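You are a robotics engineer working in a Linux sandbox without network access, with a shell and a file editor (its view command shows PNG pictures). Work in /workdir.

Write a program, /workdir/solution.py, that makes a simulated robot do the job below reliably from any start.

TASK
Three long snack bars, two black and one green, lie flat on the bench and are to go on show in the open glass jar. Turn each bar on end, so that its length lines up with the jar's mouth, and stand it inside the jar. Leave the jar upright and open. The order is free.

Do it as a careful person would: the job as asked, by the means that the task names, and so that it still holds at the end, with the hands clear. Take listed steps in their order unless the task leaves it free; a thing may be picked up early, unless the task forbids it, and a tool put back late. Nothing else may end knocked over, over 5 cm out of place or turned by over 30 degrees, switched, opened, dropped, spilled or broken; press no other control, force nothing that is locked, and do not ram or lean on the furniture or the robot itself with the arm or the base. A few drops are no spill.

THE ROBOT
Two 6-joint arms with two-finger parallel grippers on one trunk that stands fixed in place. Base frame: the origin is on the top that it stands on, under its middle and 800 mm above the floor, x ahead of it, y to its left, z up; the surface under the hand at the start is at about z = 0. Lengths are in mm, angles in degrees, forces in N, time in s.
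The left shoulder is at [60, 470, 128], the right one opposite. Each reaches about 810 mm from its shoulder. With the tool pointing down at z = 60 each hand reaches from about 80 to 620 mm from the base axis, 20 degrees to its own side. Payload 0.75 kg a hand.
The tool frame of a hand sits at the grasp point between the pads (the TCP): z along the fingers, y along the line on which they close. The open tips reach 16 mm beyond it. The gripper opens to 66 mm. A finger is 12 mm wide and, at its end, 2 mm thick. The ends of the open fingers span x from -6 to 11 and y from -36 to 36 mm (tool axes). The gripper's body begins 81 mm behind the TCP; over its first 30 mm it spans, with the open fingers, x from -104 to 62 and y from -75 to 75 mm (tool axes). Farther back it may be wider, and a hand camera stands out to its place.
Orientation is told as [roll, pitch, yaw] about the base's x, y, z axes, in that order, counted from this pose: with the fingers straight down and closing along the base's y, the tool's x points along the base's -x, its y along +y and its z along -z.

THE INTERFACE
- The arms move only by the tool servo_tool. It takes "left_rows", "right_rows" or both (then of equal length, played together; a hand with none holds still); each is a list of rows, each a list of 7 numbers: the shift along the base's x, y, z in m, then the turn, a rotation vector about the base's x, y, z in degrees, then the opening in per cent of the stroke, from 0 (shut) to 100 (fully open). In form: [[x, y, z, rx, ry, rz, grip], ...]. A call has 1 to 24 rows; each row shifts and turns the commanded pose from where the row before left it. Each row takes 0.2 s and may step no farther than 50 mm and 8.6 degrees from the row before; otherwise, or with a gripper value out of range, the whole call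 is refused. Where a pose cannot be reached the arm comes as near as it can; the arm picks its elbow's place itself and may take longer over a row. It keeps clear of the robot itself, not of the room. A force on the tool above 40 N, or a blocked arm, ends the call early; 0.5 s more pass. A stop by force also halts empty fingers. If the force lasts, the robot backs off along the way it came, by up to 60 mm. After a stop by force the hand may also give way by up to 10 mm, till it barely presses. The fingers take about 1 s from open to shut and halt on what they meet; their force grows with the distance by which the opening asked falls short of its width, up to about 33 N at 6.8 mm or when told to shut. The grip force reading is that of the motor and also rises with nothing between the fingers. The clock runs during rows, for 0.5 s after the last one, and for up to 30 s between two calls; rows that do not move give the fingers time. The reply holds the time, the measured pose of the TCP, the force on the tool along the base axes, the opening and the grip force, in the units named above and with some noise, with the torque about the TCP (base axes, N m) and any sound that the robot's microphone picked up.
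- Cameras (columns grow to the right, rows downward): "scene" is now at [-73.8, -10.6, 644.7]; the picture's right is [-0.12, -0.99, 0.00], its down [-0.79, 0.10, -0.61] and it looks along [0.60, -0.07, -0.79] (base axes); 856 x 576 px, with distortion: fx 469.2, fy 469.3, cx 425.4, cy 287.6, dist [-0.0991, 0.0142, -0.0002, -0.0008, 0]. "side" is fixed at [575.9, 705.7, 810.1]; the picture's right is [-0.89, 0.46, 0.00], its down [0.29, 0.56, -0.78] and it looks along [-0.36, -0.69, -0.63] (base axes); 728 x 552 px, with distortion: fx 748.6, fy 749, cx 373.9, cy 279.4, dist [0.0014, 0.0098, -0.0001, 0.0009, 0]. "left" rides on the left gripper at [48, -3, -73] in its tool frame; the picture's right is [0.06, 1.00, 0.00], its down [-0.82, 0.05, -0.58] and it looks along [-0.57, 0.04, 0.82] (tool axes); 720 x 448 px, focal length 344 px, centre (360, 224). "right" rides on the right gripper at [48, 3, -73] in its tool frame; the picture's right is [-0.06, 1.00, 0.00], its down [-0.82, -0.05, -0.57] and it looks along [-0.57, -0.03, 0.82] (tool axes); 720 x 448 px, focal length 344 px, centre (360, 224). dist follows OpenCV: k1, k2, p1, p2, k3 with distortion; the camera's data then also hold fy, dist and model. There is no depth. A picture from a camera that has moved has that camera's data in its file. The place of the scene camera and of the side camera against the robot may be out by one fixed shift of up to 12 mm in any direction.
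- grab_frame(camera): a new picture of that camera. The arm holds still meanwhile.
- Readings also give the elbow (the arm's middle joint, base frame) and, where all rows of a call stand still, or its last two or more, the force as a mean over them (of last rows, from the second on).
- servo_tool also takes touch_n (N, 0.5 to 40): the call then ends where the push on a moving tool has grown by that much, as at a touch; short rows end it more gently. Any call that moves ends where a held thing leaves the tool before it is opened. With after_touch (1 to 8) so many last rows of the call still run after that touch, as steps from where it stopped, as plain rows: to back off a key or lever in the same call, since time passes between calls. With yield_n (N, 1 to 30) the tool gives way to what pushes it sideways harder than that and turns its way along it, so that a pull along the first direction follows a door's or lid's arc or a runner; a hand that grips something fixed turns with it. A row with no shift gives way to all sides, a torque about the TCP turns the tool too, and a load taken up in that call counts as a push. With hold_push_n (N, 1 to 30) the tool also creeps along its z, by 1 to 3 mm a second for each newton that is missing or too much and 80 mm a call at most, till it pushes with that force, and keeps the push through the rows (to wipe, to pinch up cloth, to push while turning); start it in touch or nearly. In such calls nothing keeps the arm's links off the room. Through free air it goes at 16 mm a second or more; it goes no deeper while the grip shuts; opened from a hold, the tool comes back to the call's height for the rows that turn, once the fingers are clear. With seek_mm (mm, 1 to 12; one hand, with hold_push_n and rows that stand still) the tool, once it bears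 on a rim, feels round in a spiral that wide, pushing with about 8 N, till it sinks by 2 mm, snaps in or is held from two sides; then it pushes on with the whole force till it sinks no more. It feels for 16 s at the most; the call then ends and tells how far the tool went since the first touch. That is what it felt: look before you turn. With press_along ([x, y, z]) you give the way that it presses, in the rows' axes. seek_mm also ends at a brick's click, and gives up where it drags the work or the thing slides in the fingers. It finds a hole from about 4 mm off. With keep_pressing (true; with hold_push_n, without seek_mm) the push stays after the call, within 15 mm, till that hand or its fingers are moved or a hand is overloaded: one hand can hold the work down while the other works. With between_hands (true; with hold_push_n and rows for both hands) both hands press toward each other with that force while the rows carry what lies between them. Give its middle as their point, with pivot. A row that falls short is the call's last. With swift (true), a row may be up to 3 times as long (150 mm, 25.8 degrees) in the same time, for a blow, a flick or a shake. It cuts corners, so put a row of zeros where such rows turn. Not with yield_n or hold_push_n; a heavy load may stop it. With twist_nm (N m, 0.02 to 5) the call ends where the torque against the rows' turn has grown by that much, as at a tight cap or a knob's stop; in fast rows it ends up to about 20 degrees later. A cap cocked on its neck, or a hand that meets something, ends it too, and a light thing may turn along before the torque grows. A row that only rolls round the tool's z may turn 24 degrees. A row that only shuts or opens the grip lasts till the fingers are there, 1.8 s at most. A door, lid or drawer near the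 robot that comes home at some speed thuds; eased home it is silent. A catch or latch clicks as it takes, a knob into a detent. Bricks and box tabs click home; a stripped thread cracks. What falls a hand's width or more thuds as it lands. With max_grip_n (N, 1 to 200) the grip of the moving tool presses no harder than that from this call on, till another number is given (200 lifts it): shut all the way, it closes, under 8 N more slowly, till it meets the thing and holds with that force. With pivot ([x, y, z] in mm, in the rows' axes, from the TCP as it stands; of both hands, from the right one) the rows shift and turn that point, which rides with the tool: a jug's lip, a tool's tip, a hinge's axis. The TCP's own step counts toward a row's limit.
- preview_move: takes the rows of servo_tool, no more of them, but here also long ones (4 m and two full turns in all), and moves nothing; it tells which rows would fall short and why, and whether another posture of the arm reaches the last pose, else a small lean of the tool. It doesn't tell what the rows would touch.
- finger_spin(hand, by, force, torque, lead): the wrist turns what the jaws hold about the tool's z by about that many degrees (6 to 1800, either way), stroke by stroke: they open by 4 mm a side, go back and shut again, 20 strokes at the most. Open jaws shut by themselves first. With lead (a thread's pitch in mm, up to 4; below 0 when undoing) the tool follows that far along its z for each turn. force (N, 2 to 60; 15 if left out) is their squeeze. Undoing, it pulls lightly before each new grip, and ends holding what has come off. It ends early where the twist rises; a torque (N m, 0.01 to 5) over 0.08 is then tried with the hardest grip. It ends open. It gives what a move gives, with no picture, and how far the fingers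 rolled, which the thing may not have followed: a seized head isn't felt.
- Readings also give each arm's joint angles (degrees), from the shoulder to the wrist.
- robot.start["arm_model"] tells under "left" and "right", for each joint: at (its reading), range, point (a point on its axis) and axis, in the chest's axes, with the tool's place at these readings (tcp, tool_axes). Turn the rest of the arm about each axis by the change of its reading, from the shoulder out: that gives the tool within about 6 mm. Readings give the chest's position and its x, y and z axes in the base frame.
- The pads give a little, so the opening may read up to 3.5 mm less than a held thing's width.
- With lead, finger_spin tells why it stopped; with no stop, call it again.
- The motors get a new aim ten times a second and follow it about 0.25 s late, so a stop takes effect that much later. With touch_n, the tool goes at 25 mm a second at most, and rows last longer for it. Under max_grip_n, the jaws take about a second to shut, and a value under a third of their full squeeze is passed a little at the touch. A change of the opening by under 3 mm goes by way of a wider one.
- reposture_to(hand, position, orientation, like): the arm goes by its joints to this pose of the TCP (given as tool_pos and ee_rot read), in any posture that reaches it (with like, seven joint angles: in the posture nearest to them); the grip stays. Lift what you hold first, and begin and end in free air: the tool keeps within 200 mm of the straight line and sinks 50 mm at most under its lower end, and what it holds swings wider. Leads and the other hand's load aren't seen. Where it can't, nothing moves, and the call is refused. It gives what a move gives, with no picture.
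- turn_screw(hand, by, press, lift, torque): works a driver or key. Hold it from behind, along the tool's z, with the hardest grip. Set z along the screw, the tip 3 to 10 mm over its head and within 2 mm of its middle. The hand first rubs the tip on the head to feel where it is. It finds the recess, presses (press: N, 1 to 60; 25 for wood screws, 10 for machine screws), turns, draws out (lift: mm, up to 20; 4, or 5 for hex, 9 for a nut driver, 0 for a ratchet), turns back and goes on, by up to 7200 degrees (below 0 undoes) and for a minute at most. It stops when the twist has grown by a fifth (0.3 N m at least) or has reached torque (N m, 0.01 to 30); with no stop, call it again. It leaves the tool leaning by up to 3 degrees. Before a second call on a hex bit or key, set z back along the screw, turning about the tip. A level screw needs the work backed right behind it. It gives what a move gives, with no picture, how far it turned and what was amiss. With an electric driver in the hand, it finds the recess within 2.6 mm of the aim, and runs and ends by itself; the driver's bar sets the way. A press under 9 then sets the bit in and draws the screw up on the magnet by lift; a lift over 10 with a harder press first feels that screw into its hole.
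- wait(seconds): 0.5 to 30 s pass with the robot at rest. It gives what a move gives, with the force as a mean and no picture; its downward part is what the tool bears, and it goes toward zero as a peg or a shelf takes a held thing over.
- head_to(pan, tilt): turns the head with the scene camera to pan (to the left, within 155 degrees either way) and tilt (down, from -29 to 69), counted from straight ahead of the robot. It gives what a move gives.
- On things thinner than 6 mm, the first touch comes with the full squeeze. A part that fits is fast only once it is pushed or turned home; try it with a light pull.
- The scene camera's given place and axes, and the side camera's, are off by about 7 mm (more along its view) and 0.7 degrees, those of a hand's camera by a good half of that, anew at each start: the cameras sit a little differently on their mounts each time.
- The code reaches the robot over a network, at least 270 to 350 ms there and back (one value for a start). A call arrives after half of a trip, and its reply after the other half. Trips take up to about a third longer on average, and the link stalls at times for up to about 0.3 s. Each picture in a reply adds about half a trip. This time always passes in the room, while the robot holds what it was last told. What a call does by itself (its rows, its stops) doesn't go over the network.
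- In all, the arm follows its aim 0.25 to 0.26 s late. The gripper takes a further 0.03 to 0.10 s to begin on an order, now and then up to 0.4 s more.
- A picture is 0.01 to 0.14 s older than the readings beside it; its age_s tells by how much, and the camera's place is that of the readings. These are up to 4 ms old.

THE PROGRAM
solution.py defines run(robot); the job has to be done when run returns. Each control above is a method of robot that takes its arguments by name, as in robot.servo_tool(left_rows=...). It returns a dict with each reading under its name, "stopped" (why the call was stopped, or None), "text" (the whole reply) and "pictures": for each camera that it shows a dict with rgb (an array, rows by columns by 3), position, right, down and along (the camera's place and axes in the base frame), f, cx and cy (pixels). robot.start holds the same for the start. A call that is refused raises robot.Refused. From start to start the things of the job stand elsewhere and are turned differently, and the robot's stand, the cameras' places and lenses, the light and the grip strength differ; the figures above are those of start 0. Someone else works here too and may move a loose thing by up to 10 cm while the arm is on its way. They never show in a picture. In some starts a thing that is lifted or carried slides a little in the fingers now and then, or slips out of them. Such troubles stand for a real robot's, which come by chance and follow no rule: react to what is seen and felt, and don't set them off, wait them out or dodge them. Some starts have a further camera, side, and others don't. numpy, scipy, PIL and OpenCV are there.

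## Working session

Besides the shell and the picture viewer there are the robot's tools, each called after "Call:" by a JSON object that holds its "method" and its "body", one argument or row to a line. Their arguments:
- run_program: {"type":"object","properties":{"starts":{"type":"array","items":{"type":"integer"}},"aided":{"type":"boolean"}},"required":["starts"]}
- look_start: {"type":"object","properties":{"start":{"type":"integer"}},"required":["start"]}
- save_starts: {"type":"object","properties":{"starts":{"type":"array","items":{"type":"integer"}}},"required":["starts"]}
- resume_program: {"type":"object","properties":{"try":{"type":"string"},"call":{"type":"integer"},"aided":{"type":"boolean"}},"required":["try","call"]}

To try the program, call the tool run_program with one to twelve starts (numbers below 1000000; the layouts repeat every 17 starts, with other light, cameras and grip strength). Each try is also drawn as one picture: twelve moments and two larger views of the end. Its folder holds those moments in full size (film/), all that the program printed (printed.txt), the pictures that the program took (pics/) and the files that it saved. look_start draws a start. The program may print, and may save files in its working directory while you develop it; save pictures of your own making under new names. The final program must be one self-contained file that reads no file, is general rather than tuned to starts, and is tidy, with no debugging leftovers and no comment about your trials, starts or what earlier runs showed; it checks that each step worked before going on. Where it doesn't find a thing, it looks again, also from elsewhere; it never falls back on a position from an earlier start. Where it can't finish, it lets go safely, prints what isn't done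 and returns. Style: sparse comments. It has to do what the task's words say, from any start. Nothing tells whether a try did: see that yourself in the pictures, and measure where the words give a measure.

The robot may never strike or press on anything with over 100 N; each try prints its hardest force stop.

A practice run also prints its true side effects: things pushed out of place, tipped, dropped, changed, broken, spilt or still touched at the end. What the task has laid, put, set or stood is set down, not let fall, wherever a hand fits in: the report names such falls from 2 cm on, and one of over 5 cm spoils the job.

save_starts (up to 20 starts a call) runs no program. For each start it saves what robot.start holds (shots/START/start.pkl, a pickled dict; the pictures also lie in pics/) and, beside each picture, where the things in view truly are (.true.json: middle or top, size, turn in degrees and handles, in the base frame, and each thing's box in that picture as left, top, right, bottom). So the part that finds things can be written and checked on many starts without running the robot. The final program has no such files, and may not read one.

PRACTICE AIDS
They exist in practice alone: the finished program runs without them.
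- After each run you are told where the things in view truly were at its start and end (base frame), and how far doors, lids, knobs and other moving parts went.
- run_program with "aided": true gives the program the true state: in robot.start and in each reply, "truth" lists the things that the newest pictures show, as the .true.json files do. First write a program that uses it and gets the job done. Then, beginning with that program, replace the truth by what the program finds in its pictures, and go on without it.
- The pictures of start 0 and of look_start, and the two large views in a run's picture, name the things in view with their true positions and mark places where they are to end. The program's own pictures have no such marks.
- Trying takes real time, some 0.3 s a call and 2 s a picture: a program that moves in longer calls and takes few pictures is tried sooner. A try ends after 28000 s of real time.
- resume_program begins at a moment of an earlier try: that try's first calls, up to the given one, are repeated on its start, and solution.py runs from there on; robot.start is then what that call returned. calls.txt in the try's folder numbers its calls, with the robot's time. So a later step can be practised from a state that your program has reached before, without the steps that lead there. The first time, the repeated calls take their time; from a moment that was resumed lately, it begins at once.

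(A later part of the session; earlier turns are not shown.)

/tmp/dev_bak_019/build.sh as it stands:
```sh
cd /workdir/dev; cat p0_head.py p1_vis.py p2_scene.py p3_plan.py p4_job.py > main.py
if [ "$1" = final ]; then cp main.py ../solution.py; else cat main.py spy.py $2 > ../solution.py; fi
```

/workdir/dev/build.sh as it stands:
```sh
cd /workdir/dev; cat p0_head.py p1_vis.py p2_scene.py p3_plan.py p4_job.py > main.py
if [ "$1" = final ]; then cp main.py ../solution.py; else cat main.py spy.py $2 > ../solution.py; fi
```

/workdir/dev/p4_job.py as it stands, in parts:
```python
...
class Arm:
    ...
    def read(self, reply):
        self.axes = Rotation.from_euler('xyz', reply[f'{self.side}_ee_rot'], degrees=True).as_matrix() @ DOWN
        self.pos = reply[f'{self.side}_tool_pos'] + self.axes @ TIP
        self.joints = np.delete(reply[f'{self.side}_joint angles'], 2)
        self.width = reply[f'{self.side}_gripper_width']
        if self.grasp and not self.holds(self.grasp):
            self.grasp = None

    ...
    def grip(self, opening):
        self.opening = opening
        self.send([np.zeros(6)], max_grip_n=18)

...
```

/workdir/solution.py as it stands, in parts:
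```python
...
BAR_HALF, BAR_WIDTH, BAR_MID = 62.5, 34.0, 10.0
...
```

```bash
cd /workdir/dev; diff final_v3.py main.py; cat t_land.py t_rel.py t_rel2.py; cat spy.py
```

```text
210,214c210,214
< def belly_sides():
<     """Like bar_sides, for a bar that has come to rest on its narrow side."""
<     along = np.linspace(-40, 40, 17)
<     points = np.stack([along, np.interp(np.abs(along), [30, 44], [10.4, 4]), 0 * along], 1)
<     return mirrored(points), mirrored(np.tile(EY, (len(along), 1)))
---
> def rolled_sides(length, half, rise):
>     """Like bar_sides, for a bar that rests rolled over; half and rise are given for its belly and its ends."""
>     along = np.linspace(-length, length, 19)
>     points = np.stack([along, *(np.interp(np.abs(along), [30, 44], pair) for pair in (half, rise))], 1)
>     return np.concatenate([points, points * (1, -1, -1)]), mirrored(np.tile(EY, (len(along), 1)))
221c221,222
< ON_EDGE = [(1.0, belly_sides())]
---
> ROLLED = [[(1.0, rolled_sides(*shape))]
>           for shape in ((40, (10.4, 4), (0, 0)), (58, (13, 9), (6, 14)), (58, (13, 9), (-6, -14)))]
280,281c281,282
< def jar_silhouette(view, base):
<     """How well the jar's silhouette fits at each of these places."""
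---
> def jar_silhouette(view, colourless, base):
>     """How well the jar's silhouette fits at each of these places; round coloured things it doesn't count."""
289,290c290,292
<     points = place(JAR_OUT * outward + heights[:, None] * UP, base, axes)
<     return glass(view.step(view.dark, points, place(outward, 0 * base, axes), (1.2, 2.2)), 0.05)
---
>     points, within = (place(k * JAR_OUT * outward + heights[:, None] * UP, base, axes) for k in (1, 0.6))
>     steps = view.step(view.dark, points, place(outward, 0 * base, axes), (1.2, 2.2))
>     return glass(steps * sample(colourless, view.project(within)), 0.05)
293,294c295,300
< def find_jar(view):
<     """The place on the bench where the jar's silhouette fits best, and how well."""
---
> def find_jar(view, last):
>     """Where on the bench the jar's silhouette fits best, and how well; far from its last place it counts less."""
>     colourless = (np.ptp(view.rgb - np.median(view.rgb, (0, 1)), axis=2) < 0.3).astype(np.float32)
> 
>     def score(x):
>         return jar_silhouette(view, colourless, x) - (0 if last is None else 0.15 * (norm(x - last) > 130))
297,298c303,304
<     scores = np.concatenate([jar_silhouette(view, row) for row in rows])
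<     return best_fit(lambda x: jar_silhouette(view, x), np.concatenate(rows)[scores.argmax()], [6, 6, 0], 1000)
---
>     scores = np.concatenate([score(row) for row in rows])
>     return best_fit(score, np.concatenate(rows)[scores.argmax()], [6, 6, 0], 1000)
406a413,416
> def bar_outline(bar):
>     return place(mirrored(np.linspace([-60, 15, 0], [60, 15, 0], 9)), bar.centre, bar.axes)
> 
> 
675a686,691
>     def way_out(self, room, side, centre, axes):
>         """The small shift that gives the hand and the gripped bar the most room."""
>         shifts = 16 * ring(12) + 10 * UP
>         q = inverse(side, *self.through(self.poses.pos[3] + shifts, centre, axes))
>         return axes @ shifts[room.clearance(side, q, BAR_WIDTH, self.load).argmax()]
> 
684,685c700,701
< SLOTS = [[(6, 135, 36), (18, 50, 33), (26, 5, 30), (34, -40, 29)],
<          [(-10, 135, 36), (-8, 70, 35), (8, 10, 30), (17, -27, 29)],
---
> SLOTS = [[(6, 135, 36), (18, 50, 33), (26, 5, 29), (33, -32, 25.5)],
>          [(-10, 135, 36), (-8, 70, 35), (8, 10, 30), (17, -24, 29)],
800a817,822
>     def let_go(self):
>         """Opens just wider than a bar; fingers that meet the jar ease off, or they would lift it."""
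>         self.grip(BAR_WIDTH + 5)
>         if self.width < self.opening - 0.7:
>             self.grip(self.width - 1)
> 
906,907c928,929
<         """Finds the jar, the bars on the bench and the room that is left round them."""
<         for head in HEAD_POSES:
---
>         """Finds the jar and, if it stands, the bars on the bench and the room that is left round them."""
>         for head in HEAD_POSES * 2:
909,910c931,932
<             jar, quality = find_jar(view)
<             self.upright = quality > 0.45
---
>             jar, quality = find_jar(view, self.room.jar)
>             self.upright = quality > 0.5
914c936
<             raise Trouble('the jar is not to be seen standing')
---
>             return
1030,1031c1052
<         outline = place(mirrored(np.linspace([-60, 15, 0], [60, 15, 0], 9)), bar.centre, bar.axes)
<         gaps = self.room.distance(outline + np.linspace(0, shifts, 7)[..., None, :], [bar])
---
>         gaps = self.room.distance(bar_outline(bar) + np.linspace(0, shifts, 7)[..., None, :], [bar])
1058c1079,1080
<             seen, quality = fit_bar(view, raised, [40, 40, 12, 0, 0, 20], ON_EDGE, 20000)
---
>             fits = [fit_bar(view, raised, [40, 40, 12, 0, 0, 20], outline, 20000) for outline in ROLLED]
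>             seen, quality = max(fits, key=lambda fit: fit[1])
1103a1126,1127
>         if self.room.distance(bar_outline(bar)).min() < 15:  # a lid may overhang it
>             arm.go(arm.pos + grasp.way_out(self.room, arm.side, bar.centre, axes), step=8)
1167,1168c1191,1192
<         arm.grip(BAR_WIDTH + 5)
<         for i, step, opening in ((3, 10, BAR_WIDTH + 5), (1, 25, BAR_WIDTH + 5), (0, 25, STROKE)):
---
>         arm.let_go()
>         for i, step, opening in ((3, 10, arm.opening), (1, 25, BAR_WIDTH + 5), (0, 25, STROKE)):
1201a1226,1227
>         if not self.upright:
>             return True
import pickle,glob,numpy as np,sys
from main import *
rows=[]
for f in sorted(sum((glob.glob(f'/workdir/runs/{p}*/log.pkl') for p in sys.argv[2:]),[])):
    C,L=pickle.load(open(f,'rb')); k=0
    for i,(n,kw,r) in enumerate(C):
        if n!='servo_tool' or 'truth' not in r: continue
        side='left' if 'left_rows' in kw else 'right'; R=kw[side+'_rows']
        if len(R)==1 and 'max_grip_n' in kw and 38.5<R[0][6]*.66<45 and r[side+'_tool_pos'][2]>90:
            H=Rotation.from_euler('xyz',r[side+'_ee_rot'],degrees=True).as_matrix()@DOWN; az=azimuth(H[:,0]); A=turn(2,az)
            def bars(r):
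                J=[t for t in r['truth'] if t['name'].startswith('glass')]
                if not J: return []
                J=flat(np.array(J[0]['centre']))
                return [(*((np.array(t['centre'])-J)@A).round().astype(int).tolist(),round(wrap(t['yaw']+90-az,180)),t['tilt']) for t in r['truth'] if t['name'][:3] in('ses','pea') and norm(flat(t['centre']-J))<60]
            b0=bars(C[i-1][2])
            if b0: rows.append((k,f.split('/')[-2].replace('_start',':'),max(b0,key=lambda b:b[2]),sorted(bars(r)),sorted(bars(C[i+3][2])),round(np.degrees(np.arccos(-H[2,2])))))
            k+=1
fm=lambda b:'x%3d y%3d z%3d w%3d t%3d'%b
for r in sorted(rows,key=lambda r:(r[0],r[1][:2]>'03',r[2][4])):
    if str(r[0]) in sys.argv[1]: print(r[0],r[1],fm(r[2]),'->',fm(r[3][0]) if r[3] else '','' if not r[3] or not r[4] or abs(r[3][0][4]-r[4][0][4])<3 else '-> '+fm(r[4][0]))
import pickle,glob,numpy as np,sys
for f in sorted(sum((glob.glob(f'/workdir/runs/{p}*/log.pkl') for p in sys.argv[1:]),[])):
    C,L=pickle.load(open(f,'rb')); out=[]
    for i,(n,kw,r) in enumerate(C):
        if n!='servo_tool': continue
        side='left' if 'left_rows' in kw else 'right'; rows=kw[side+'_rows']
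        p=C[i-1]
        if len(rows)==1 and 'max_grip_n' in kw and 36<rows[0][6]*.66<39.5 and r[side+'_tool_pos'][2]>90:
            out.append('%.1f(%.1fs)'%(r[side+'_gripper_width'],r['time_s']-p[2]['time_s']))
    print(f.split('/')[-2],*out)
import pickle,glob,numpy as np,sys
def jar(r):
    J=[t for t in r.get('truth',[]) if t['name'].startswith('glass')]
    return (np.array(J[0]['centre']),J[0].get('tilt')) if J else None
for f in sorted(sum((glob.glob(f'/workdir/runs/{p}*/log.pkl') for p in sys.argv[1:]),[])):
    C,L=pickle.load(open(f,'rb')); out=[]
    for i,(n,kw,r) in enumerate(C):
        if n!='servo_tool': continue
        side='left' if 'left_rows' in kw else 'right'; rows=kw[side+'_rows']
        if len(rows)==1 and 'max_grip_n' in kw and 38.5<rows[0][6]*.66<39.5 and r[side+'_tool_pos'][2]>90:
            j0=jar(C[i-3][2])
            if j0 is None: continue
            s=[]
            for k in range(-2,5):
                j=jar(C[i+k][2])
                s.append('%d/%d/%s'%(round(np.linalg.norm((j[0]-j0[0])[:2])),j[0][2]-82,j[1]) if j else '-')
            out.append(' '.join(s).replace('0/0/0','.'))
    print(f.split('/')[-2][9:],' | '.join(out))


# ================= development only
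import builtins, pickle, time, traceback
LOG = []
_out = open('out.txt', 'w')
np.set_printoptions(suppress=True, precision=1, linewidth=200)
_print = builtins.print
def say(*a): _print(f'[{len(CALLS)}]', *a, file=_out, flush=True)
def print(*a): say('PRINT', *a); _print(*a)
CALLS = []
STATE = {}
def things(r): return [t for t in r.get('truth', []) if t['name'] in ('sesame bar', 'pea stick pack', 'glass storage jar')]
def brief(r): return [(t['name'][:3], [round(v) for v in t['centre']], round(t['yaw'] + 90) % 180, t.get('tilt')) for t in things(r)]
class Spy:
    def __init__(s, rb): s.rb = rb; s.start = rb.start; s.Refused = rb.Refused; s.n = 0
    def __getattr__(s, name):
        def f(**kw):
            r = getattr(s.rb, name)(**kw)
            slim = {k: v for k, v in r.items() if k not in ('pictures', 'text')}
            slim['pictures'] = {c: {k: v for k, v in p.items() if k != 'rgb'} for c, p in r.get('pictures', {}).items()}
            CALLS.append((name, kw, slim))
            for c, p in r.get('pictures', {}).items():
                cv2.imwrite(f'my_{len(CALLS):03d}_{c}.png', p['rgb'][:, :, ::-1]); STATE['pic'] = len(CALLS); STATE['r'] = r
            if r.get('stopped'): say('STOP', 'touch' if 'as much as was asked' in r['stopped'] else r['stopped'])
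            return r
        return f
def spy(obj, name, after=None, before=None):
    get = (lambda: obj[name]) if isinstance(obj, dict) else (lambda: getattr(obj, name))
    f = get()
    def g(*a, **k):
        if before: before(*a, **k)
        r = f(*a, **k)
        if after: after(r, *a, **k)
        return r
    if isinstance(obj, dict): obj[name] = g
    else: setattr(obj, name, g)
def _bar(r, view, bar, span, parts, tries=0):
    if tries == 1000: return
    end_on = parts is FROM_BEHIND
    b, q = r; LOG.append(('bar', STATE['pic'], view.pos, view.axes, tuple(bar), tuple(b), q, end_on))
    say('  fit_bar', (b.centre - bar.centre) @ bar.axes, rotvec(bar.axes.T @ b.axes), round(q, 2), *['ROLLED%d' % k for k, o in enumerate(ROLLED) if parts is o])
def _jar(r, view, mouth, axes, span, tries=0):
    axes = axes @ turn(2, STATE['job'].stack)
    LOG.append(('jar', STATE['pic'], view.pos, view.axes, mouth, axes, (r[0], axes, r[1])))
    say('  fit_jar', (r[0] - mouth) @ axes, round(r[1], 2), injar(axes))
def injar(axes):
    T = things(STATE['r']); J = [t for t in T if t['name'].startswith('gl')]
    if not J: return ''
    J = flat(np.array(J[0]['centre'])); az = azimuth(axes[:, 0]); A = turn(2, az); STATE['axes'] = axes
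    return [(((np.array(t['centre']) - J) @ A).round().astype(int).tolist(), round(wrap(t['yaw'] + 90 - az, 180)), t['tilt']) for t in T if not t['name'].startswith('gl') and norm(flat(t['centre'] - J)) < 100 and t['centre'][2] > 25]
def _survey(r, job):
    STATE['job'] = job
    say('SURVEY', job.room.jar, [(b.colour[0], *b.centre[:2].round().astype(int).tolist(), round(float(azimuth(b.axes[:, 0])) % 180)) for b in job.room.bars], 'inside', len(job.inside))
    if 'truth' in STATE['r']: say('  truth', brief(STATE['r']), injar(STATE['axes']) if 'axes' in STATE else '')
    LOG.append(('survey', STATE['pic'], job.room.jar, [tuple(b) for b in job.room.bars], job.heights.astype('f2'), job.scene_fix))
def _settle(r, arm, pos, axes, within, step=0):
    F = CALLS[-1][2][arm.side + '_force']
    if norm(arm.pos - pos) > within or norm(np.array(F)) > 22: say('  settle', arm.pos - pos, rotvec(arm.axes @ axes.T), F)
def _grip(r, arm, opening):
    if 30 < opening < 42: say('  released from', injar(STATE['axes']) if 'axes' in STATE else '')
    if opening < 50: say('  grip', opening, arm.width, arm.pos, CALLS[-1][2][arm.side + '_force'])
G = globals()
spy(G, 'fit_bar', _bar); spy(G, 'fit_rim', _jar); spy(G, 'fit_lean', lambda r, *a: say('  lean', rotvec(r[0]), round(r[1], 2))); spy(G, 'contents', lambda r, *a: say('  contents', {k: round(float(v), 3) for k, v in r.items()})); spy(Job, 'survey', _survey); spy(Arm, 'settle', _settle); spy(Arm, 'grip', _grip)
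spy(G, 'fit_droop', lambda r, *a: say('  droop', round(float(r), 1)))
spy(G, 'find_jar', lambda r, *a: say('  find_jar', r[0], round(r[1], 2)))
spy(G, 'find_bars', lambda r, v, h: say('  find_bars', [(round(float(q), 2), b.colour[0], b.centre[:2].round().tolist()) for q, b in r if q > .45]))
spy(Job, 'take', before=lambda job, arm, bar, A, g: say('TAKE', arm.side, bar.colour, bar.centre[:2].round(), round(float(azimuth(A[:, 0]))), *(() if g.end_on else (g.along, g.tilt, g.opening))))
spy(Job, 'drag', before=lambda job, arm, bar, A, g, sh: say('DRAG', arm.side, bar.colour, bar.centre[:2].round(), round(float(azimuth(A[:, 0]))), g.along, g.tilt, rotvec(g.poses.axes[0] @ DOWN), sh))
spy(Job, 'lay', before=lambda job, arm, c, a: say('LAY', c, round(float(azimuth(a[:, 0])))))
spy(Job, 'stand', before=lambda job, arm: say('STAND', arm.side, job.stack))
_run = run
def run(robot):
    t = time.time()
    try: _run(Spy(robot))
    except Exception: say(traceback.format_exc()); raise
    finally:
        say('END real', round(time.time() - t), 'sim', [c[2]['time_s'] for c in CALLS if 'time_s' in c[2]][-1:])
        pickle.dump((CALLS, LOG), open('log.pkl', 'wb'))
```

```bash
cd /workdir/dev; ls ../runs | cut -c1-3 | uniq -c | tr '\n' ' '; for r in 041 042 043; do python3 t_land.py 012 $r; done; nproc
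```

```text
      1 002       1 003       1 004       1 005       1 006       1 007       1 008       1 009       1 013       1 014       6 015       1 016       1 017       8 018       7 019       1 020       2 021       1 022       2 023      10 024       1 025      10 026       1 027       6 028       1 029       4 030       9 031       1 032       2 033       8 034       1 035      10 036      10 037       1 038       1 039       1 040       5 041       2 042       4 043 0 041:1052 x 20 y  4 z 87 w  2 t 81 -> x 23 y-17 z 67 w-53 t 83 
0 041:1053 x 24 y -1 z 86 w  1 t 82 -> x 27 y  3 z 66 w  8 t 77 
0 041:1054 x 21 y  4 z 89 w 13 t 82 -> x 29 y  7 z 67 w  8 t 82 
0 041:1037 x 22 y  4 z 90 w 11 t 83 -> x 29 y 10 z 67 w 21 t 82 
0 041:2030 x 24 y  1 z 88 w  0 t 83 -> x 30 y -3 z 67 w -7 t 81 
1 041:1053 x  3 y  0 z 93 w  5 t 79 -> x  5 y  2 z 65 w  7 t 74 
1 041:1052 x  3 y  2 z 94 w  5 t 81 -> x 17 y 18 z 66 w 28 t 75 
1 041:1054 x  4 y  1 z 92 w  5 t 82 -> x  6 y  1 z 66 w 14 t 78 
1 041:1037 x  6 y  4 z 91 w  6 t 83 -> x  6 y 10 z 67 w 20 t 80 
1 041:2030 x  3 y -2 z 91 w -2 t 83 -> x  8 y -2 z 67 w -7 t 80 
2 041:1052 x-16 y -1 z100 w  6 t 78 -> x -1 y  4 z 66 w 27 t 75 
2 041:1054 x-15 y  0 z102 w  6 t 79 -> x-15 y 12 z 66 w -1 t 77 
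2 041:1037 x-16 y  0 z100 w  5 t 80 -> x-19 y 15 z 66 w 19 t 79 
2 041:1053 x-15 y  1 z100 w -1 t 80 -> x-16 y 16 z 68 w -1 t 75 
2 041:2030 x-14 y  0 z103 w  1 t 99 -> x-14 y-15 z 67 w -3 t100 
0 042:1021 x 24 y  6 z 84 w  7 t 83 -> x 29 y  9 z 67 w 15 t 83 
0 042:2024 x 25 y  1 z 84 w  0 t 84 -> x  0 y  0 z 51 w-12 t133 
1 042:1021 x  5 y  1 z 91 w  7 t 83 -> x  9 y  4 z 67 w 17 t 82 
1 042:2024 x 21 y  1 z 94 w  6 t100 -> x -1 y -2 z 52 w-10 t132 
2 042:1021 x-12 y  2 z105 w -4 t 82 -> x-12 y  2 z 67 w 14 t 82 
2 042:2024 x  5 y  3 z104 w  8 t104 -> x -4 y  0 z 54 w -9 t128 
0 043:1053 x 19 y  2 z 87 w  5 t 76 -> x 21 y  6 z 65 w 12 t 72 
0 043:1052 x 18 y  1 z 84 w  0 t 78 -> x 23 y -9 z 65 w-14 t 74 
0 043:2024 x 17 y  0 z 83 w  0 t 80 -> x 30 y  2 z 67 w  1 t 80 
0 043:1051 x 23 y -3 z 88 w  3 t 81 -> x 27 y -5 z 67 w -8 t 79 
1 043:1052 x  4 y  0 z 94 w  5 t 80 -> x -8 y -6 z 59 w-14 t 58 
1 043:2024 x  7 y  1 z 96 w  2 t 83 -> x-11 y  0 z 60 w  7 t120 
1 043:1051 x  7 y -1 z 91 w  2 t 84 -> x  6 y -8 z 66 w-11 t 78 
1 043:1053 x 11 y  1 z 94 w  0 t 94 -> x -3 y  1 z 55 w  6 t129 
2 043:1051 x-15 y -3 z 96 w  1 t 80 -> x-15 y -8 z 66 w-10 t 78 
2 043:1052 x-19 y -3 z102 w  3 t 80 -> x-25 y 10 z 75 w -7 t 75 
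2 043:2024 x  2 y  0 z104 w  8 t 98 -> x-18 y -1 z 63 w  7 t113 
2 043:1053 x  7 y  2 z100 w  7 t104 -> x -5 y  1 z 56 w  3 t126 
2
```

```bash
cd /workdir/dev; python3 t_land.py 0 02 03; echo; python3 t_rel2.py 024 026 028 030 041 042 043
```

```text
0 024:1028 x 22 y -6 z 80 w  0 t 76 -> x 25 y -6 z 66 w  3 t 76 
0 024:1020 x 19 y  4 z 78 w 11 t 78 -> x 23 y  5 z 65 w 16 t 73 
0 023:10 x 19 y  5 z 76 w  3 t 79 -> x 26 y  5 z 66 w  2 t 77 
0 024:1021 x 20 y  3 z 78 w -1 t 79 -> x 25 y  3 z 66 w -2 t 76 
0 024:1025 x 22 y  1 z 78 w  3 t 79 -> x 27 y  3 z 67 w  1 t 77 
0 024:1026 x 22 y -1 z 77 w 14 t 79 -> x 23 y  1 z 68 w 16 t 80 -> x 26 y  4 z 66 w 12 t 76
0 026:1049 x 20 y  3 z 78 w  1 t 79 -> x 27 y  3 z 66 w  3 t 75 
0 028:1067 x 20 y -3 z 80 w -6 t 79 -> x 27 y -5 z 66 w -8 t 77 
0 021:4 x 23 y  2 z 80 w  0 t 80 -> x 27 y  0 z 66 w  2 t 77 
0 024:1027 x 21 y  0 z 72 w  2 t 80 -> x 26 y  0 z 66 w  0 t 76 
0 024:1032 x 21 y  4 z 75 w  1 t 80 -> x 26 y  3 z 65 w  2 t 75 
0 024:1033 x 21 y -3 z 77 w -7 t 80 -> x 26 y -5 z 66 w -4 t 77 
0 028:1070 x 22 y  1 z 78 w  5 t 80 -> x 27 y  3 z 67 w  5 t 77 
0 033:2005 x 25 y  0 z 75 w  4 t 80 -> x 29 y  1 z 67 w  1 t 77 
0 021:14 x 26 y  0 z 75 w  3 t 82 -> x 29 y -2 z 67 w  0 t 79 
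0 023:2 x 26 y  3 z 77 w  6 t 82 -> x 32 y  5 z 68 w  3 t 89 
0 024:1022 x 26 y  1 z 72 w  4 t 82 -> x 29 y  3 z 67 w  4 t 80 
0 026:1052 x 23 y -8 z 81 w -6 t 82 -> x 29 y-12 z 72 w -9 t 83 
0 028:1062 x 28 y -4 z 80 w -1 t 82 -> x 31 y -1 z 68 w -2 t 84 
0 028:1069 x 24 y  4 z 80 w  2 t 82 -> x 28 y  5 z 68 w  5 t 79 
0 030:1071 x 22 y  4 z 73 w  9 t 82 -> x 28 y  5 z 66 w 10 t 77 
0 030:1083 x 24 y  1 z 82 w  7 t 82 -> x 28 y  2 z 66 w  4 t 78 
0 030:1105 x 22 y  5 z 81 w 11 t 82 -> x 28 y  7 z 67 w 16 t 79 
0 033:2002 x 24 y -2 z 78 w -7 t 82 -> x 28 y -5 z 66 w -9 t 78 
0 026:1040 x 23 y  0 z 77 w -1 t 83 -> x 29 y  0 z 67 w  0 t 80 
0 026:1041 x 25 y  1 z 80 w -1 t 83 -> x 31 y  0 z 67 w  1 t 81 
0 026:1045 x 29 y -4 z 80 w -2 t 83 -> x 31 y -2 z 67 w -4 t 82 
0 026:1046 x 24 y -3 z 80 w  1 t 83 -> x 27 y -8 z 67 w -5 t 80 
0 026:1048 x 25 y -1 z 81 w -1 t 83 -> x 30 y -1 z 68 w  2 t 84 
0 028:1054 x 18 y  9 z 83 w 13 t 83 -> x 24 y 13 z 67 w 15 t 78 
0 028:1059 x 23 y  1 z 79 w  4 t 83 -> x 27 y  6 z 66 w 10 t 77 
0 030:1088 x 25 y  1 z 78 w  9 t 83 -> x 31 y  0 z 67 w  6 t 82 
0 024:1030 x 24 y  4 z 78 w  2 t 84 -> x 26 y  2 z 68 w  3 t 84 -> x 31 y  4 z 67 w  3 t 80
0 026:1037 x 17 y  8 z 88 w 14 t 85 -> x 25 y 11 z 66 w 23 t 76 
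0 026:1051 x 30 y  2 z 76 w  3 t 85 -> x 32 y  1 z 67 w  2 t 83 
0 026:1053 x 24 y  3 z 71 w  0 t 86 -> x 26 y  3 z 68 w  0 t 85 -> x 29 y  4 z 67 w  0 t 82
0 020:16 x-14 y  2 z100 w -3 t101 -> x -7 y 19 z 67 w -1 t 95 

1020 . . 1/0/1 2/0/0 2/0/0 2/0/0 2/0/0 | . . 1/0/0 . . . . | . . . . . . .
1021 . . . 2/0/0 2/0/0 2/0/0 2/0/0 | . . . . . . . | . . 1/0/0 1/0/0 1/0/0 1/0/0 1/0/0
1022 . . 1/0/0 3/0/0 3/0/0 3/0/0 3/0/0 | . . 1/0/0 3/0/0 3/0/0 3/0/0 3/0/0 | . . . . . . .
1025 . . 1/0/1 4/0/0 4/0/0 4/0/0 4/0/0 | . . . . . . . | . . . . . . .
1026 . . 1/0/1 8/0/0 8/0/0 8/0/0 8/0/0 | . . 1/0/0 1/0/0 1/0/0 1/0/0 1/0/0 | . . . . . . .
1027 . 1/0/0 1/1/1 2/0/0 2/0/0 2/0/0 2/0/0 | . . . . . . . | . . 1/1/1 1/0/0 1/0/0 1/0/0 1/0/0
1028 . . 1/1/1 4/0/0 4/0/0 4/0/0 4/0/0 | . . 1/0/0 1/0/0 1/0/0 1/0/0 1/0/0 | . . . . . . .
1030 . . 1/0/0 2/0/0 2/0/0 2/0/0 2/0/0 | . . . . . . . | . . . . . . .
1032 . . 1/0/0 3/0/0 3/0/0 3/0/0 3/0/0 | . . . . . . . | . . . . . . .
1033 . . . 7/0/0 7/0/0 7/0/0 7/0/0 | . . . 1/0/0 1/0/0 1/0/0 1/0/0 | . . . . . . .
1037 1/0/1 3/0/0 4/0/0 6/3/5 3/0/0 3/0/0 3/0/0 | . . . . . . . | . . 4/0/0 4/0/0 4/0/0 4/0/0 4/0/0
1040 . . . 1/0/0 1/0/0 1/0/0 1/0/0 | . . . . . . . | . . . . . . .
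1041 . . 1/0/0 2/0/0 2/0/0 2/0/0 2/0/0 | . . . . . . . | . . . . . . .
1045 . . 1/0/1 5/0/0 5/0/0 5/0/0 5/0/0 | . . . . . . . | . . . . . . .
1046 . . . 1/0/0 1/0/0 1/0/0 1/0/0 | . . . . . . . | . . . . . . .
1048 . . 1/0/0 4/0/0 4/0/0 4/0/0 4/0/0 | . . . . . . . | . . . . . . .
1049 . 1/0/0 2/0/0 4/0/0 4/0/0 4/0/0 4/0/0 | . . 2/0/0 1/0/0 1/0/0 1/0/0 1/0/0 | . . . . . . .
1051 . . 1/0/1 4/0/0 4/0/0 4/0/0 4/0/0 | . . . 1/0/0 1/0/0 1/0/0 1/0/0 | . . . . . . .
1052 . 4/1/2 4/2/3 5/0/0 5/0/0 5/0/0 5/0/0 | . 3/1/2 4/2/3 . . . . | . 1/0/0 4/0/0 2/0/0 2/0/0 2/0/0 2/0/0
1053 . 1/0/1 1/0/0 2/0/0 2/0/0 2/0/0 2/0/0 | . 1/0/0 1/1/1 1/0/0 1/0/0 1/0/0 1/0/0 | . . . . . . .
1054 . 1/1/1 1/0/1 8/3/4 4/0/0 4/0/0 4/0/0 | . . 1/0/0 . . . . | . . . . . . .
1059 . . 2/0/0 3/0/0 3/0/0 3/0/0 3/0/0 | . . . . . . . | . . . . . . .
1062 . 1/1/1 2/1/1 5/0/0 5/0/0 5/0/0 5/0/0 | . . . . . . . | . . . . . . .
1067 . . . 4/0/0 4/0/0 4/0/0 4/0/0 | . . 1/0/0 1/0/0 1/0/0 1/0/0 1/0/0 | . . . . . . .
1069 . 2/1/1 2/1/1 2/0/0 2/0/0 2/0/0 2/0/0 | . . 1/0/1 1/0/0 1/0/0 1/0/0 1/0/0 | . . 1/0/0 1/0/0 1/0/0 1/0/0 1/0/0
1070 . 1/0/1 2/1/1 6/0/0 6/0/0 6/0/0 6/0/0 | . . 1/0/0 1/0/0 1/0/0 1/0/0 1/0/0 | . . . . . . .
1071 . . . 4/0/0 4/0/0 4/0/0 4/0/0 | . . . . . . . | . . . . . . .
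1083 . . . 1/0/0 1/0/0 1/0/0 1/0/0 | . . 1/0/0 1/0/0 1/0/0 1/0/0 1/0/0 | . . . . . . .
1088 . . 1/0/0 1/0/0 1/0/0 1/0/0 1/0/0 | . . 1/0/0 1/0/0 1/0/0 1/0/0 1/0/0 | . . . . . . .
1105 . . . 2/0/0 2/0/0 2/0/0 2/0/0 | . . . . . . . | . . . . . . .
1037 . . . . . . . | . . . . . . . | . . . . . . .
1052 . . . . . . . | . . . . . . . | . . . . . . .
1053 . . . 1/0/0 1/0/0 1/0/0 1/0/0 | . . . . . . . | . . . . . . .
1054 . . . . . . . | . . . . . . . | . . . . . . .
2030 . . 1/1/1 . . . . | . . . . . . . | . . . . . . .
1021 . . . . . . . | . . . . . . . | . . . . . . .
2024 . . . . . . . | . . . . . . . | . . . . . . .
1051 . . 1/0/0 1/0/0 1/0/0 1/0/0 1/0/0 | . . . . . . . | . . . . . . .
1052 . . 1/0/0 1/0/0 1/0/0 1/0/0 1/0/0 | . . . . . . . | . . . . . . .
1053 . . 2/0/0 2/0/0 2/0/0 2/0/0 2/0/0 | 3/0/0 8/0/0 7/0/0 8/0/0 8/0/0 8/0/0 8/0/0 | . . 1/0/0 2/0/0 2/0/0 2/0/0 2/0/0
2024 . . . . . . . | . . . . . . . | . . . . . . .
```

```bash
cd /workdir/dev; python3 t_rel.py 024 026 041 042 043; ls ../runs/043_start1053 ../runs/043_start1053/film; cat ../runs/043_start1053/out.txt | cut -c1-220
```

```text
024_start1020 36.1(1.2s) 38.8(1.6s) 39.3(1.4s)
024_start1021 36.1(1.4s) 38.9(1.3s) 38.9(2.2s)
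024_start1022 36.3(1.2s) 39.0(1.3s) 43.9(1.6s)
024_start1025 35.6(1.2s) 39.1(1.5s) 39.0(1.2s)
024_start1026 35.1(1.3s) 39.3(1.3s) 39.3(1.5s)
024_start1027 35.6(1.6s) 39.2(1.3s) 38.8(1.6s)
024_start1028 38.0(1.4s) 39.0(1.7s) 39.0(1.3s)
024_start1030 36.0(1.2s) 39.1(1.2s) 38.9(1.5s)
024_start1032 37.0(1.5s) 39.0(1.2s) 39.2(1.3s)
024_start1033 35.8(1.6s) 39.3(1.2s) 39.2(1.2s)
026_start1037 36.5(1.3s) 38.8(1.2s) 39.4(1.6s)
026_start1040 37.0(2.0s) 39.3(1.6s) 39.2(2.0s)
026_start1041 35.7(1.3s) 39.0(1.3s) 39.2(1.5s)
026_start1045 36.1(1.5s) 39.3(1.2s) 39.4(1.2s)
026_start1046 38.3(2.4s) 38.8(2.0s) 39.0(1.7s)
026_start1048 35.7(1.2s) 39.3(1.7s) 39.3(1.7s)
026_start1049 36.1(1.4s) 39.2(1.4s) 38.8(2.0s)
026_start1051 36.8(1.3s) 39.5(1.2s) 39.2(1.3s)
026_start1052 36.1(1.3s) 38.9(1.2s) 39.2(1.2s)
026_start1053 34.9(5.8s) 39.4(1.2s) 39.3(1.6s)
041_start1037 39.0(1.3s) 39.2(1.6s) 39.5(1.3s)
041_start1052 38.9(1.6s) 39.2(1.5s) 39.2(1.5s)
041_start1053 37.6(1.3s) 36.2(1.2s) 39.2(1.2s) 39.0(1.4s)
041_start1054 39.0(1.2s) 38.9(1.2s) 39.3(1.6s)
041_start2030 39.4(1.2s) 38.9(1.3s) 39.4(1.3s)
042_start1021 39.2(1.3s) 39.3(1.3s) 38.6(1.2s)
042_start2024 39.4(1.6s) 39.0(1.3s) 38.8(2.2s)
043_start1051 39.4(1.5s) 39.1(1.3s) 39.2(1.3s)
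043_start1052 38.8(1.6s) 39.3(1.2s) 38.9(1.3s)
043_start1053 39.3(1.4s) 38.8(1.6s) 38.9(1.2s)
043_start2024 39.3(1.3s) 38.9(1.3s) 38.6(1.5s)
../runs/043_start1053:
calls.txt
film
film.png
log.pkl
my_002_scene.png
my_006_left.png
my_008_left.png
my_014_left.png
my_017_left.png
my_019_left.png
my_022_left.png
my_029_left.png
my_031_scene.png
my_035_left.png
my_038_left.png
my_045_scene.png
my_049_left.png
my_068_scene.png
my_072_left.png
my_075_left.png
my_083_left.png
my_085_left.png
my_087_left.png
my_090_left.png
my_097_left.png
my_099_scene.png
my_103_left.png
my_117_scene.png
my_121_left.png
my_124_left.png
my_131_left.png
my_134_left.png
my_136_left.png
my_139_left.png
my_146_left.png
my_148_scene.png
out.txt
pics
printed.txt
solution.py

../runs/043_start1053/film:
00_0s.png
01_22s.png
02_42s.png
03_60s.png
04_92s.png
05_105s.png
06_136s.png
07_153s.png
08_195s.png
09_231s.png
10_260s.png
11_305s.png
[2]   find_jar [180.8 283.9   0. ] 0.84
[2]   find_bars [(0.96, 'b', [414.0, 101.0]), (0.95, 'b', [164.0, 128.0]), (0.92, 'g', [243.0, 438.0])]
[2] SURVEY [180.8 283.9   0. ] [('b', 414, 101, 90), ('b', 164, 128, 154), ('g', 243, 438, 39)] inside 0
[2]   truth [('ses', [163, 130, 10], 154, 0), ('gla', [179, 283, 82], 113, 0), ('pea', [242, 436, 10], 38, 0), ('ses', [413, 103, 10], 92, 0)] 
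[2] TAKE left black [164. 128.] -26
[6]   fit_bar [-11.7  15.9 -11.2] [5.1 7.2 3.4] 0.84
[8]   fit_bar [ 3.2 -3.1  5.3] [-2.1 -5.  -0.9] 0.85
[10]   grip 0 32.9 [118.1 161.3   1.8] [2.9, 4.6, 3.6]
[11] STAND left 270.0
[14]   droop 0.0
[14]   fit_jar [13.7 -2.1 13. ] 0.65 [([-75, 1, 259], 6, 80)]
[14]   lean [-3.7 -1.3  0. ] 0.91
[17]   fit_jar [-2.7 -4.7  0.4] 0.65 [([-1, 1, 251], 5, 85)]
[17]   lean [-2.9  0.8 -0. ] 0.51
[19]   fit_jar [-0.9  2.3 -2. ] 0.48 [([7, -3, 165], 5, 82)]
[19]   lean [-3.4  0.6 -0. ] 0.5
[22]   fit_jar [-0.6  0.8 -1.7] 0.57 [([15, 1, 123], 4, 79)]
[22]   lean [-2.5  0.8 -0. ] 0.64
[25]   released from [([15, 1, 123], 4, 79)]
[25]   grip 39.0 39.3 [176.  245.  138.6] [1.8, 3.4, 6.5]
[29]   fit_jar [2.5 2.7 5.1] 0.67 [([21, 6, 65], 11, 72)]
[29]   contents {'black': 0.204, 'green': 0.0}
[31]   find_jar [180.7 282.5   0. ] 0.85
[31]   find_bars [(0.96, 'b', [414.0, 101.0]), (0.92, 'g', [243.0, 438.0])]
[31] SURVEY [180.7 282.5   0. ] [('b', 414, 101, 90), ('g', 243, 438, 39)] inside 1
[31]   truth [('ses', [185, 260, 65], 101, 72), ('gla', [179, 281, 82], 112, 0), ('pea', [242, 436, 10], 38, 0), ('ses', [413, 103, 10], 92, 0)] [([21, 6, 65], 11, 72)]
[31] TAKE left green [243. 438.] -141
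[35]   fit_bar [ 0.2 11.8 -0.4] [4.6 2.6 2.2] 0.7
[38]   fit_bar [ 0.3 -2.2  1.8] [-0.4 -2.6  0.5] 0.65
[41]   grip 0 33.2 [287.1 461.8   8. ] [1.1, -0.7, 4.9]
[42] STOP stopped in row 6 (left hand): the held thing left the tool; the commanded pose is now the measured one
[42] PRINT the left arm stopped: stopped in row 6 (left hand): the held thing left the tool; the commanded pose is now the measured one
[45]   find_jar [180.7 285.    0. ] 0.83
[45]   find_bars [(0.96, 'b', [414.0, 101.0]), (0.94, 'g', [257.0, 441.0])]
[45] SURVEY [180.7 285.    0. ] [('b', 414, 101, 90), ('g', 257, 441, 32)] inside 1
[45]   truth [('ses', [185, 260, 65], 101, 72), ('gla', [179, 281, 82], 112, 0), ('pea', [256, 440, 10], 32, 0), ('ses', [413, 103, 10], 92, 0)] [([21, 6, 65], 11, 72)]
[45] TAKE left black [414. 101.] 90 0 -5 66.0
[49]   fit_bar [-1.8  6.1 -1.7] [2.4 2.4 1.8] 0.8
[54] STOP touch
[56]   grip 0 33.0 [402.1  97.6   2.1] [-8.2, 4.5, 8.9]
[57] LAY [370.  80.  10.] 90
[62] STOP touch
[68]   find_jar [180.7 284.9   0. ] 0.83
[68]   find_bars [(0.97, 'b', [375.0, 82.0]), (0.93, 'g', [257.0, 441.0])]
[68] SURVEY [180.7 284.9   0. ] [('b', 375, 82, 88), ('g', 257, 441, 32)] inside 1
[68]   truth [('ses', [185, 260, 65], 101, 72), ('gla', [179, 281, 82], 112, 0), ('pea', [256, 440, 10], 32, 0), ('ses', [374, 84, 10], 89, 0)] [([21, 6, 65], 11, 72)]
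[68] TAKE left black [375.  82.] -92
[72]   fit_bar [-6.4 13.5  8.5] [-1.3  0.1  4.5] 1.02
[75]   fit_bar [ 2.3 -1.8 -1.2] [-0.3 -2.4 -0.3] 1.05
[78]   grip 0 33.1 [383.4 134.4  10.6] [4.9, -1.8, 3.2]
[79] STAND left 270.0
[83]   droop 0.0
[83]   fit_jar [14.8 -3.  12.6] 0.71 [([21, 6, 65], 11, 72), ([-66, 0, 259], 0, 95)]
[83]   lean [-4.1 -1.1  0. ] 0.77
[85]   fit_jar [-1.  -2.5 -1.3] 0.74 [([21, 6, 65], 11, 72), ([-4, -1, 252], 0, 101)]
[85]   lean [-2.9  0.2 -0. ] 0.56
[87]   fit_jar [ 0.7  1.7 -0.4] 0.78 [([21, 6, 65], 11, 72), ([-4, -2, 191], -1, 100)]
[87]   lean [-2.4 -0.   0. ] 0.49
[90]   fit_jar [-0.8  0.2 -2.2] 0.6 [([28, 1, 66], 4, 77), ([10, -2, 129], -2, 95)]
[90]   lean [-2.6  1.  -0. ] 0.52
[93]   released from [([28, 1, 66], 4, 77), ([10, -2, 129], -2, 95)]
[93]   grip 39.0 38.8 [175.9 257.3 147.1] [-4.4, 0.5, 7.0]
[97]   fit_jar [ 7.5 -0.8  4.4] 0.66 [([30, -4, 67], 0, 100), ([-3, 1, 54], 2, 128)]
[97]   contents {'black': 0.171, 'green': 0.0}
[99]   find_jar [173.1 272.1   0. ] 0.9
[99]   find_bars [(0.91, 'g', [257.0, 442.0]), (0.55, 'b', [196.0, 267.0]), (0.46, 'b', [315.0, -470.0])]
[99] SURVEY [173.1 272.1   0. ] [('g', 257, 442, 32)] inside 2
[99]   truth [('ses', [172, 244, 67], 90, 100), ('gla', [176, 274, 82], 109, 0), ('pea', [256, 440, 10], 32, 0), ('ses', [177, 277, 54], 92, 128)] [([30, -4, 67], 0, 100), ([-3, 1, 54], 2, 128)]
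[99] TAKE left green [257. 442.] 32 0 -5 66.0
[103]   fit_bar [-7.1 -7.8 -0.3] [-4.3  1.   0.5] 0.78
[106] STOP touch
[107]   grip 0 33.0 [253.7 430.4   2.6] [0.3, -1.5, 0.2]
[108] LAY [370. 320.  10.] 75
[113] STOP touch
[117]   find_jar [173.6 271.8   0. ] 0.92
[117]   find_bars [(0.97, 'g', [376.0, 327.0]), (0.55, 'b', [196.0, 266.0]), (0.48, 'b', [199.0, 315.0])]
[117] SURVEY [173.6 271.8   0. ] [('g', 376, 327, 73)] inside 2
[117]   truth [('ses', [172, 244, 67], 90, 100), ('gla', [176, 274, 82], 109, 0), ('pea', [374, 326, 10], 73, 0), ('ses', [177, 277, 54], 92, 128)] [([30, -4, 67], 0, 100), ([-3, 1, 54], 2, 128)]
[117] TAKE left green [376. 327.] 73
[121]   fit_bar [ -1.5  16.1 -10.8] [2.4 3.5 3.1] 1.14
[124]   fit_bar [ 1.  -2.5  3.9] [-1.4 -2.4 -0.4] 1.03
[127]   grip 0 33.6 [350.5 283.4   0.6] [-3.2, 3.7, 4.1]
[128] STAND left 270.0
[131]   droop 0.4
[131]   fit_jar [ 9.8 -0.1 12.5] 0.78 [([30, -4, 67], 0, 100), ([-65, -2, 260], 2, 84), ([-3, 1, 54], 2, 128)]
[131]   lean [-3.1 -0.4  0. ] 0.86
[134]   fit_jar [-0.4 -1.4 -1.5] 0.67 [([30, -4, 67], 0, 100), ([-25, -1, 251], 1, 90), ([-3, 1, 54], 2, 128)]
[134]   lean [-5.5  2.1 -0.1] 0.14
[136]   fit_jar [-0.3  2.4 -0.1] 0.87 [([30, -4, 67], 0, 100), ([-25, -4, 176], 1, 89), ([-3, 1, 54], 2, 128)]
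[136]   lean [-3.   0.2 -0. ] 0.48
[139]   fit_jar [-0.5 -0.2 -1.8] 0.8 [([30, -4, 67], -1, 100), ([-8, 1, 131], 4, 96), ([-3, 1, 54], 2, 129)]
[139]   lean [-2.8  0.1 -0. ] 0.38
[142]   released from [([30, -4, 67], -1, 100), ([-8, 1, 131], 4, 96), ([-3, 1, 54], 2, 129)]
[142]   grip 39.0 38.9 [172.7 272.1 152.5] [0.8, 1.5, 5.6]
[146]   fit_jar [ 1.8 -1.4  1.3] 0.68 [([35, -5, 68], -6, 90), ([5, 16, 89], -6, 110), ([-6, 1, 56], 1, 126)]
[146]   contents {'black': 0.175, 'green': 0.119}
[148]   find_jar [173.2 272.    0. ] 0.92
[148]   find_bars [(0.6, 'g', [245.0, 325.0]), (0.53, 'b', [199.0, 315.0])]
[148] SURVEY [173.2 272.    0. ] [] inside 3
[148]   truth [('ses', [169, 239, 68], 84, 90), ('gla', [174, 274, 82], 107, 0), ('pea', [190, 269, 89], 84, 110), ('ses', [175, 280, 56], 91, 126)] [([35, -5, 68], -6, 90), ([5, 16, 89], -6, 110), ([-6, 1, 56], 1, 126)]
[148] END real 472 sim [304.4]
```

```bash
cd /workdir/dev; python3 - <<'E'
s=open('p3_plan.py').read()
s=s.replace("(26, 5, 29), (33, -32, 25.5)]","(26, 5, 30), (34, -38, 29)]").replace("(17, -24, 29)]","(17, -27, 29)]")
open('p3_plan.py','w').write(s)
s=open('p4_job.py').read()
s=s.replace("            self.grip(self.width - 1)\n","            self.grip(max(self.width - 1, BAR_WIDTH + 0.5))\n")
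open('p4_job.py','w').write(s)
E
sh build.sh; grep -n -A3 "^SLOTS" ../solution.py
```

```text
700:SLOTS = [[(6, 135, 36), (18, 50, 33), (26, 5, 30), (34, -38, 29)],
701-         [(-10, 135, 36), (-8, 70, 35), (8, 10, 30), (17, -27, 29)],
702-         [(-22, 135, 36), (-22, 60, 35), (-12, 15, 30), (-3, -17, 27)]]
703-STEEP = (0, 6, 12, 18)
```

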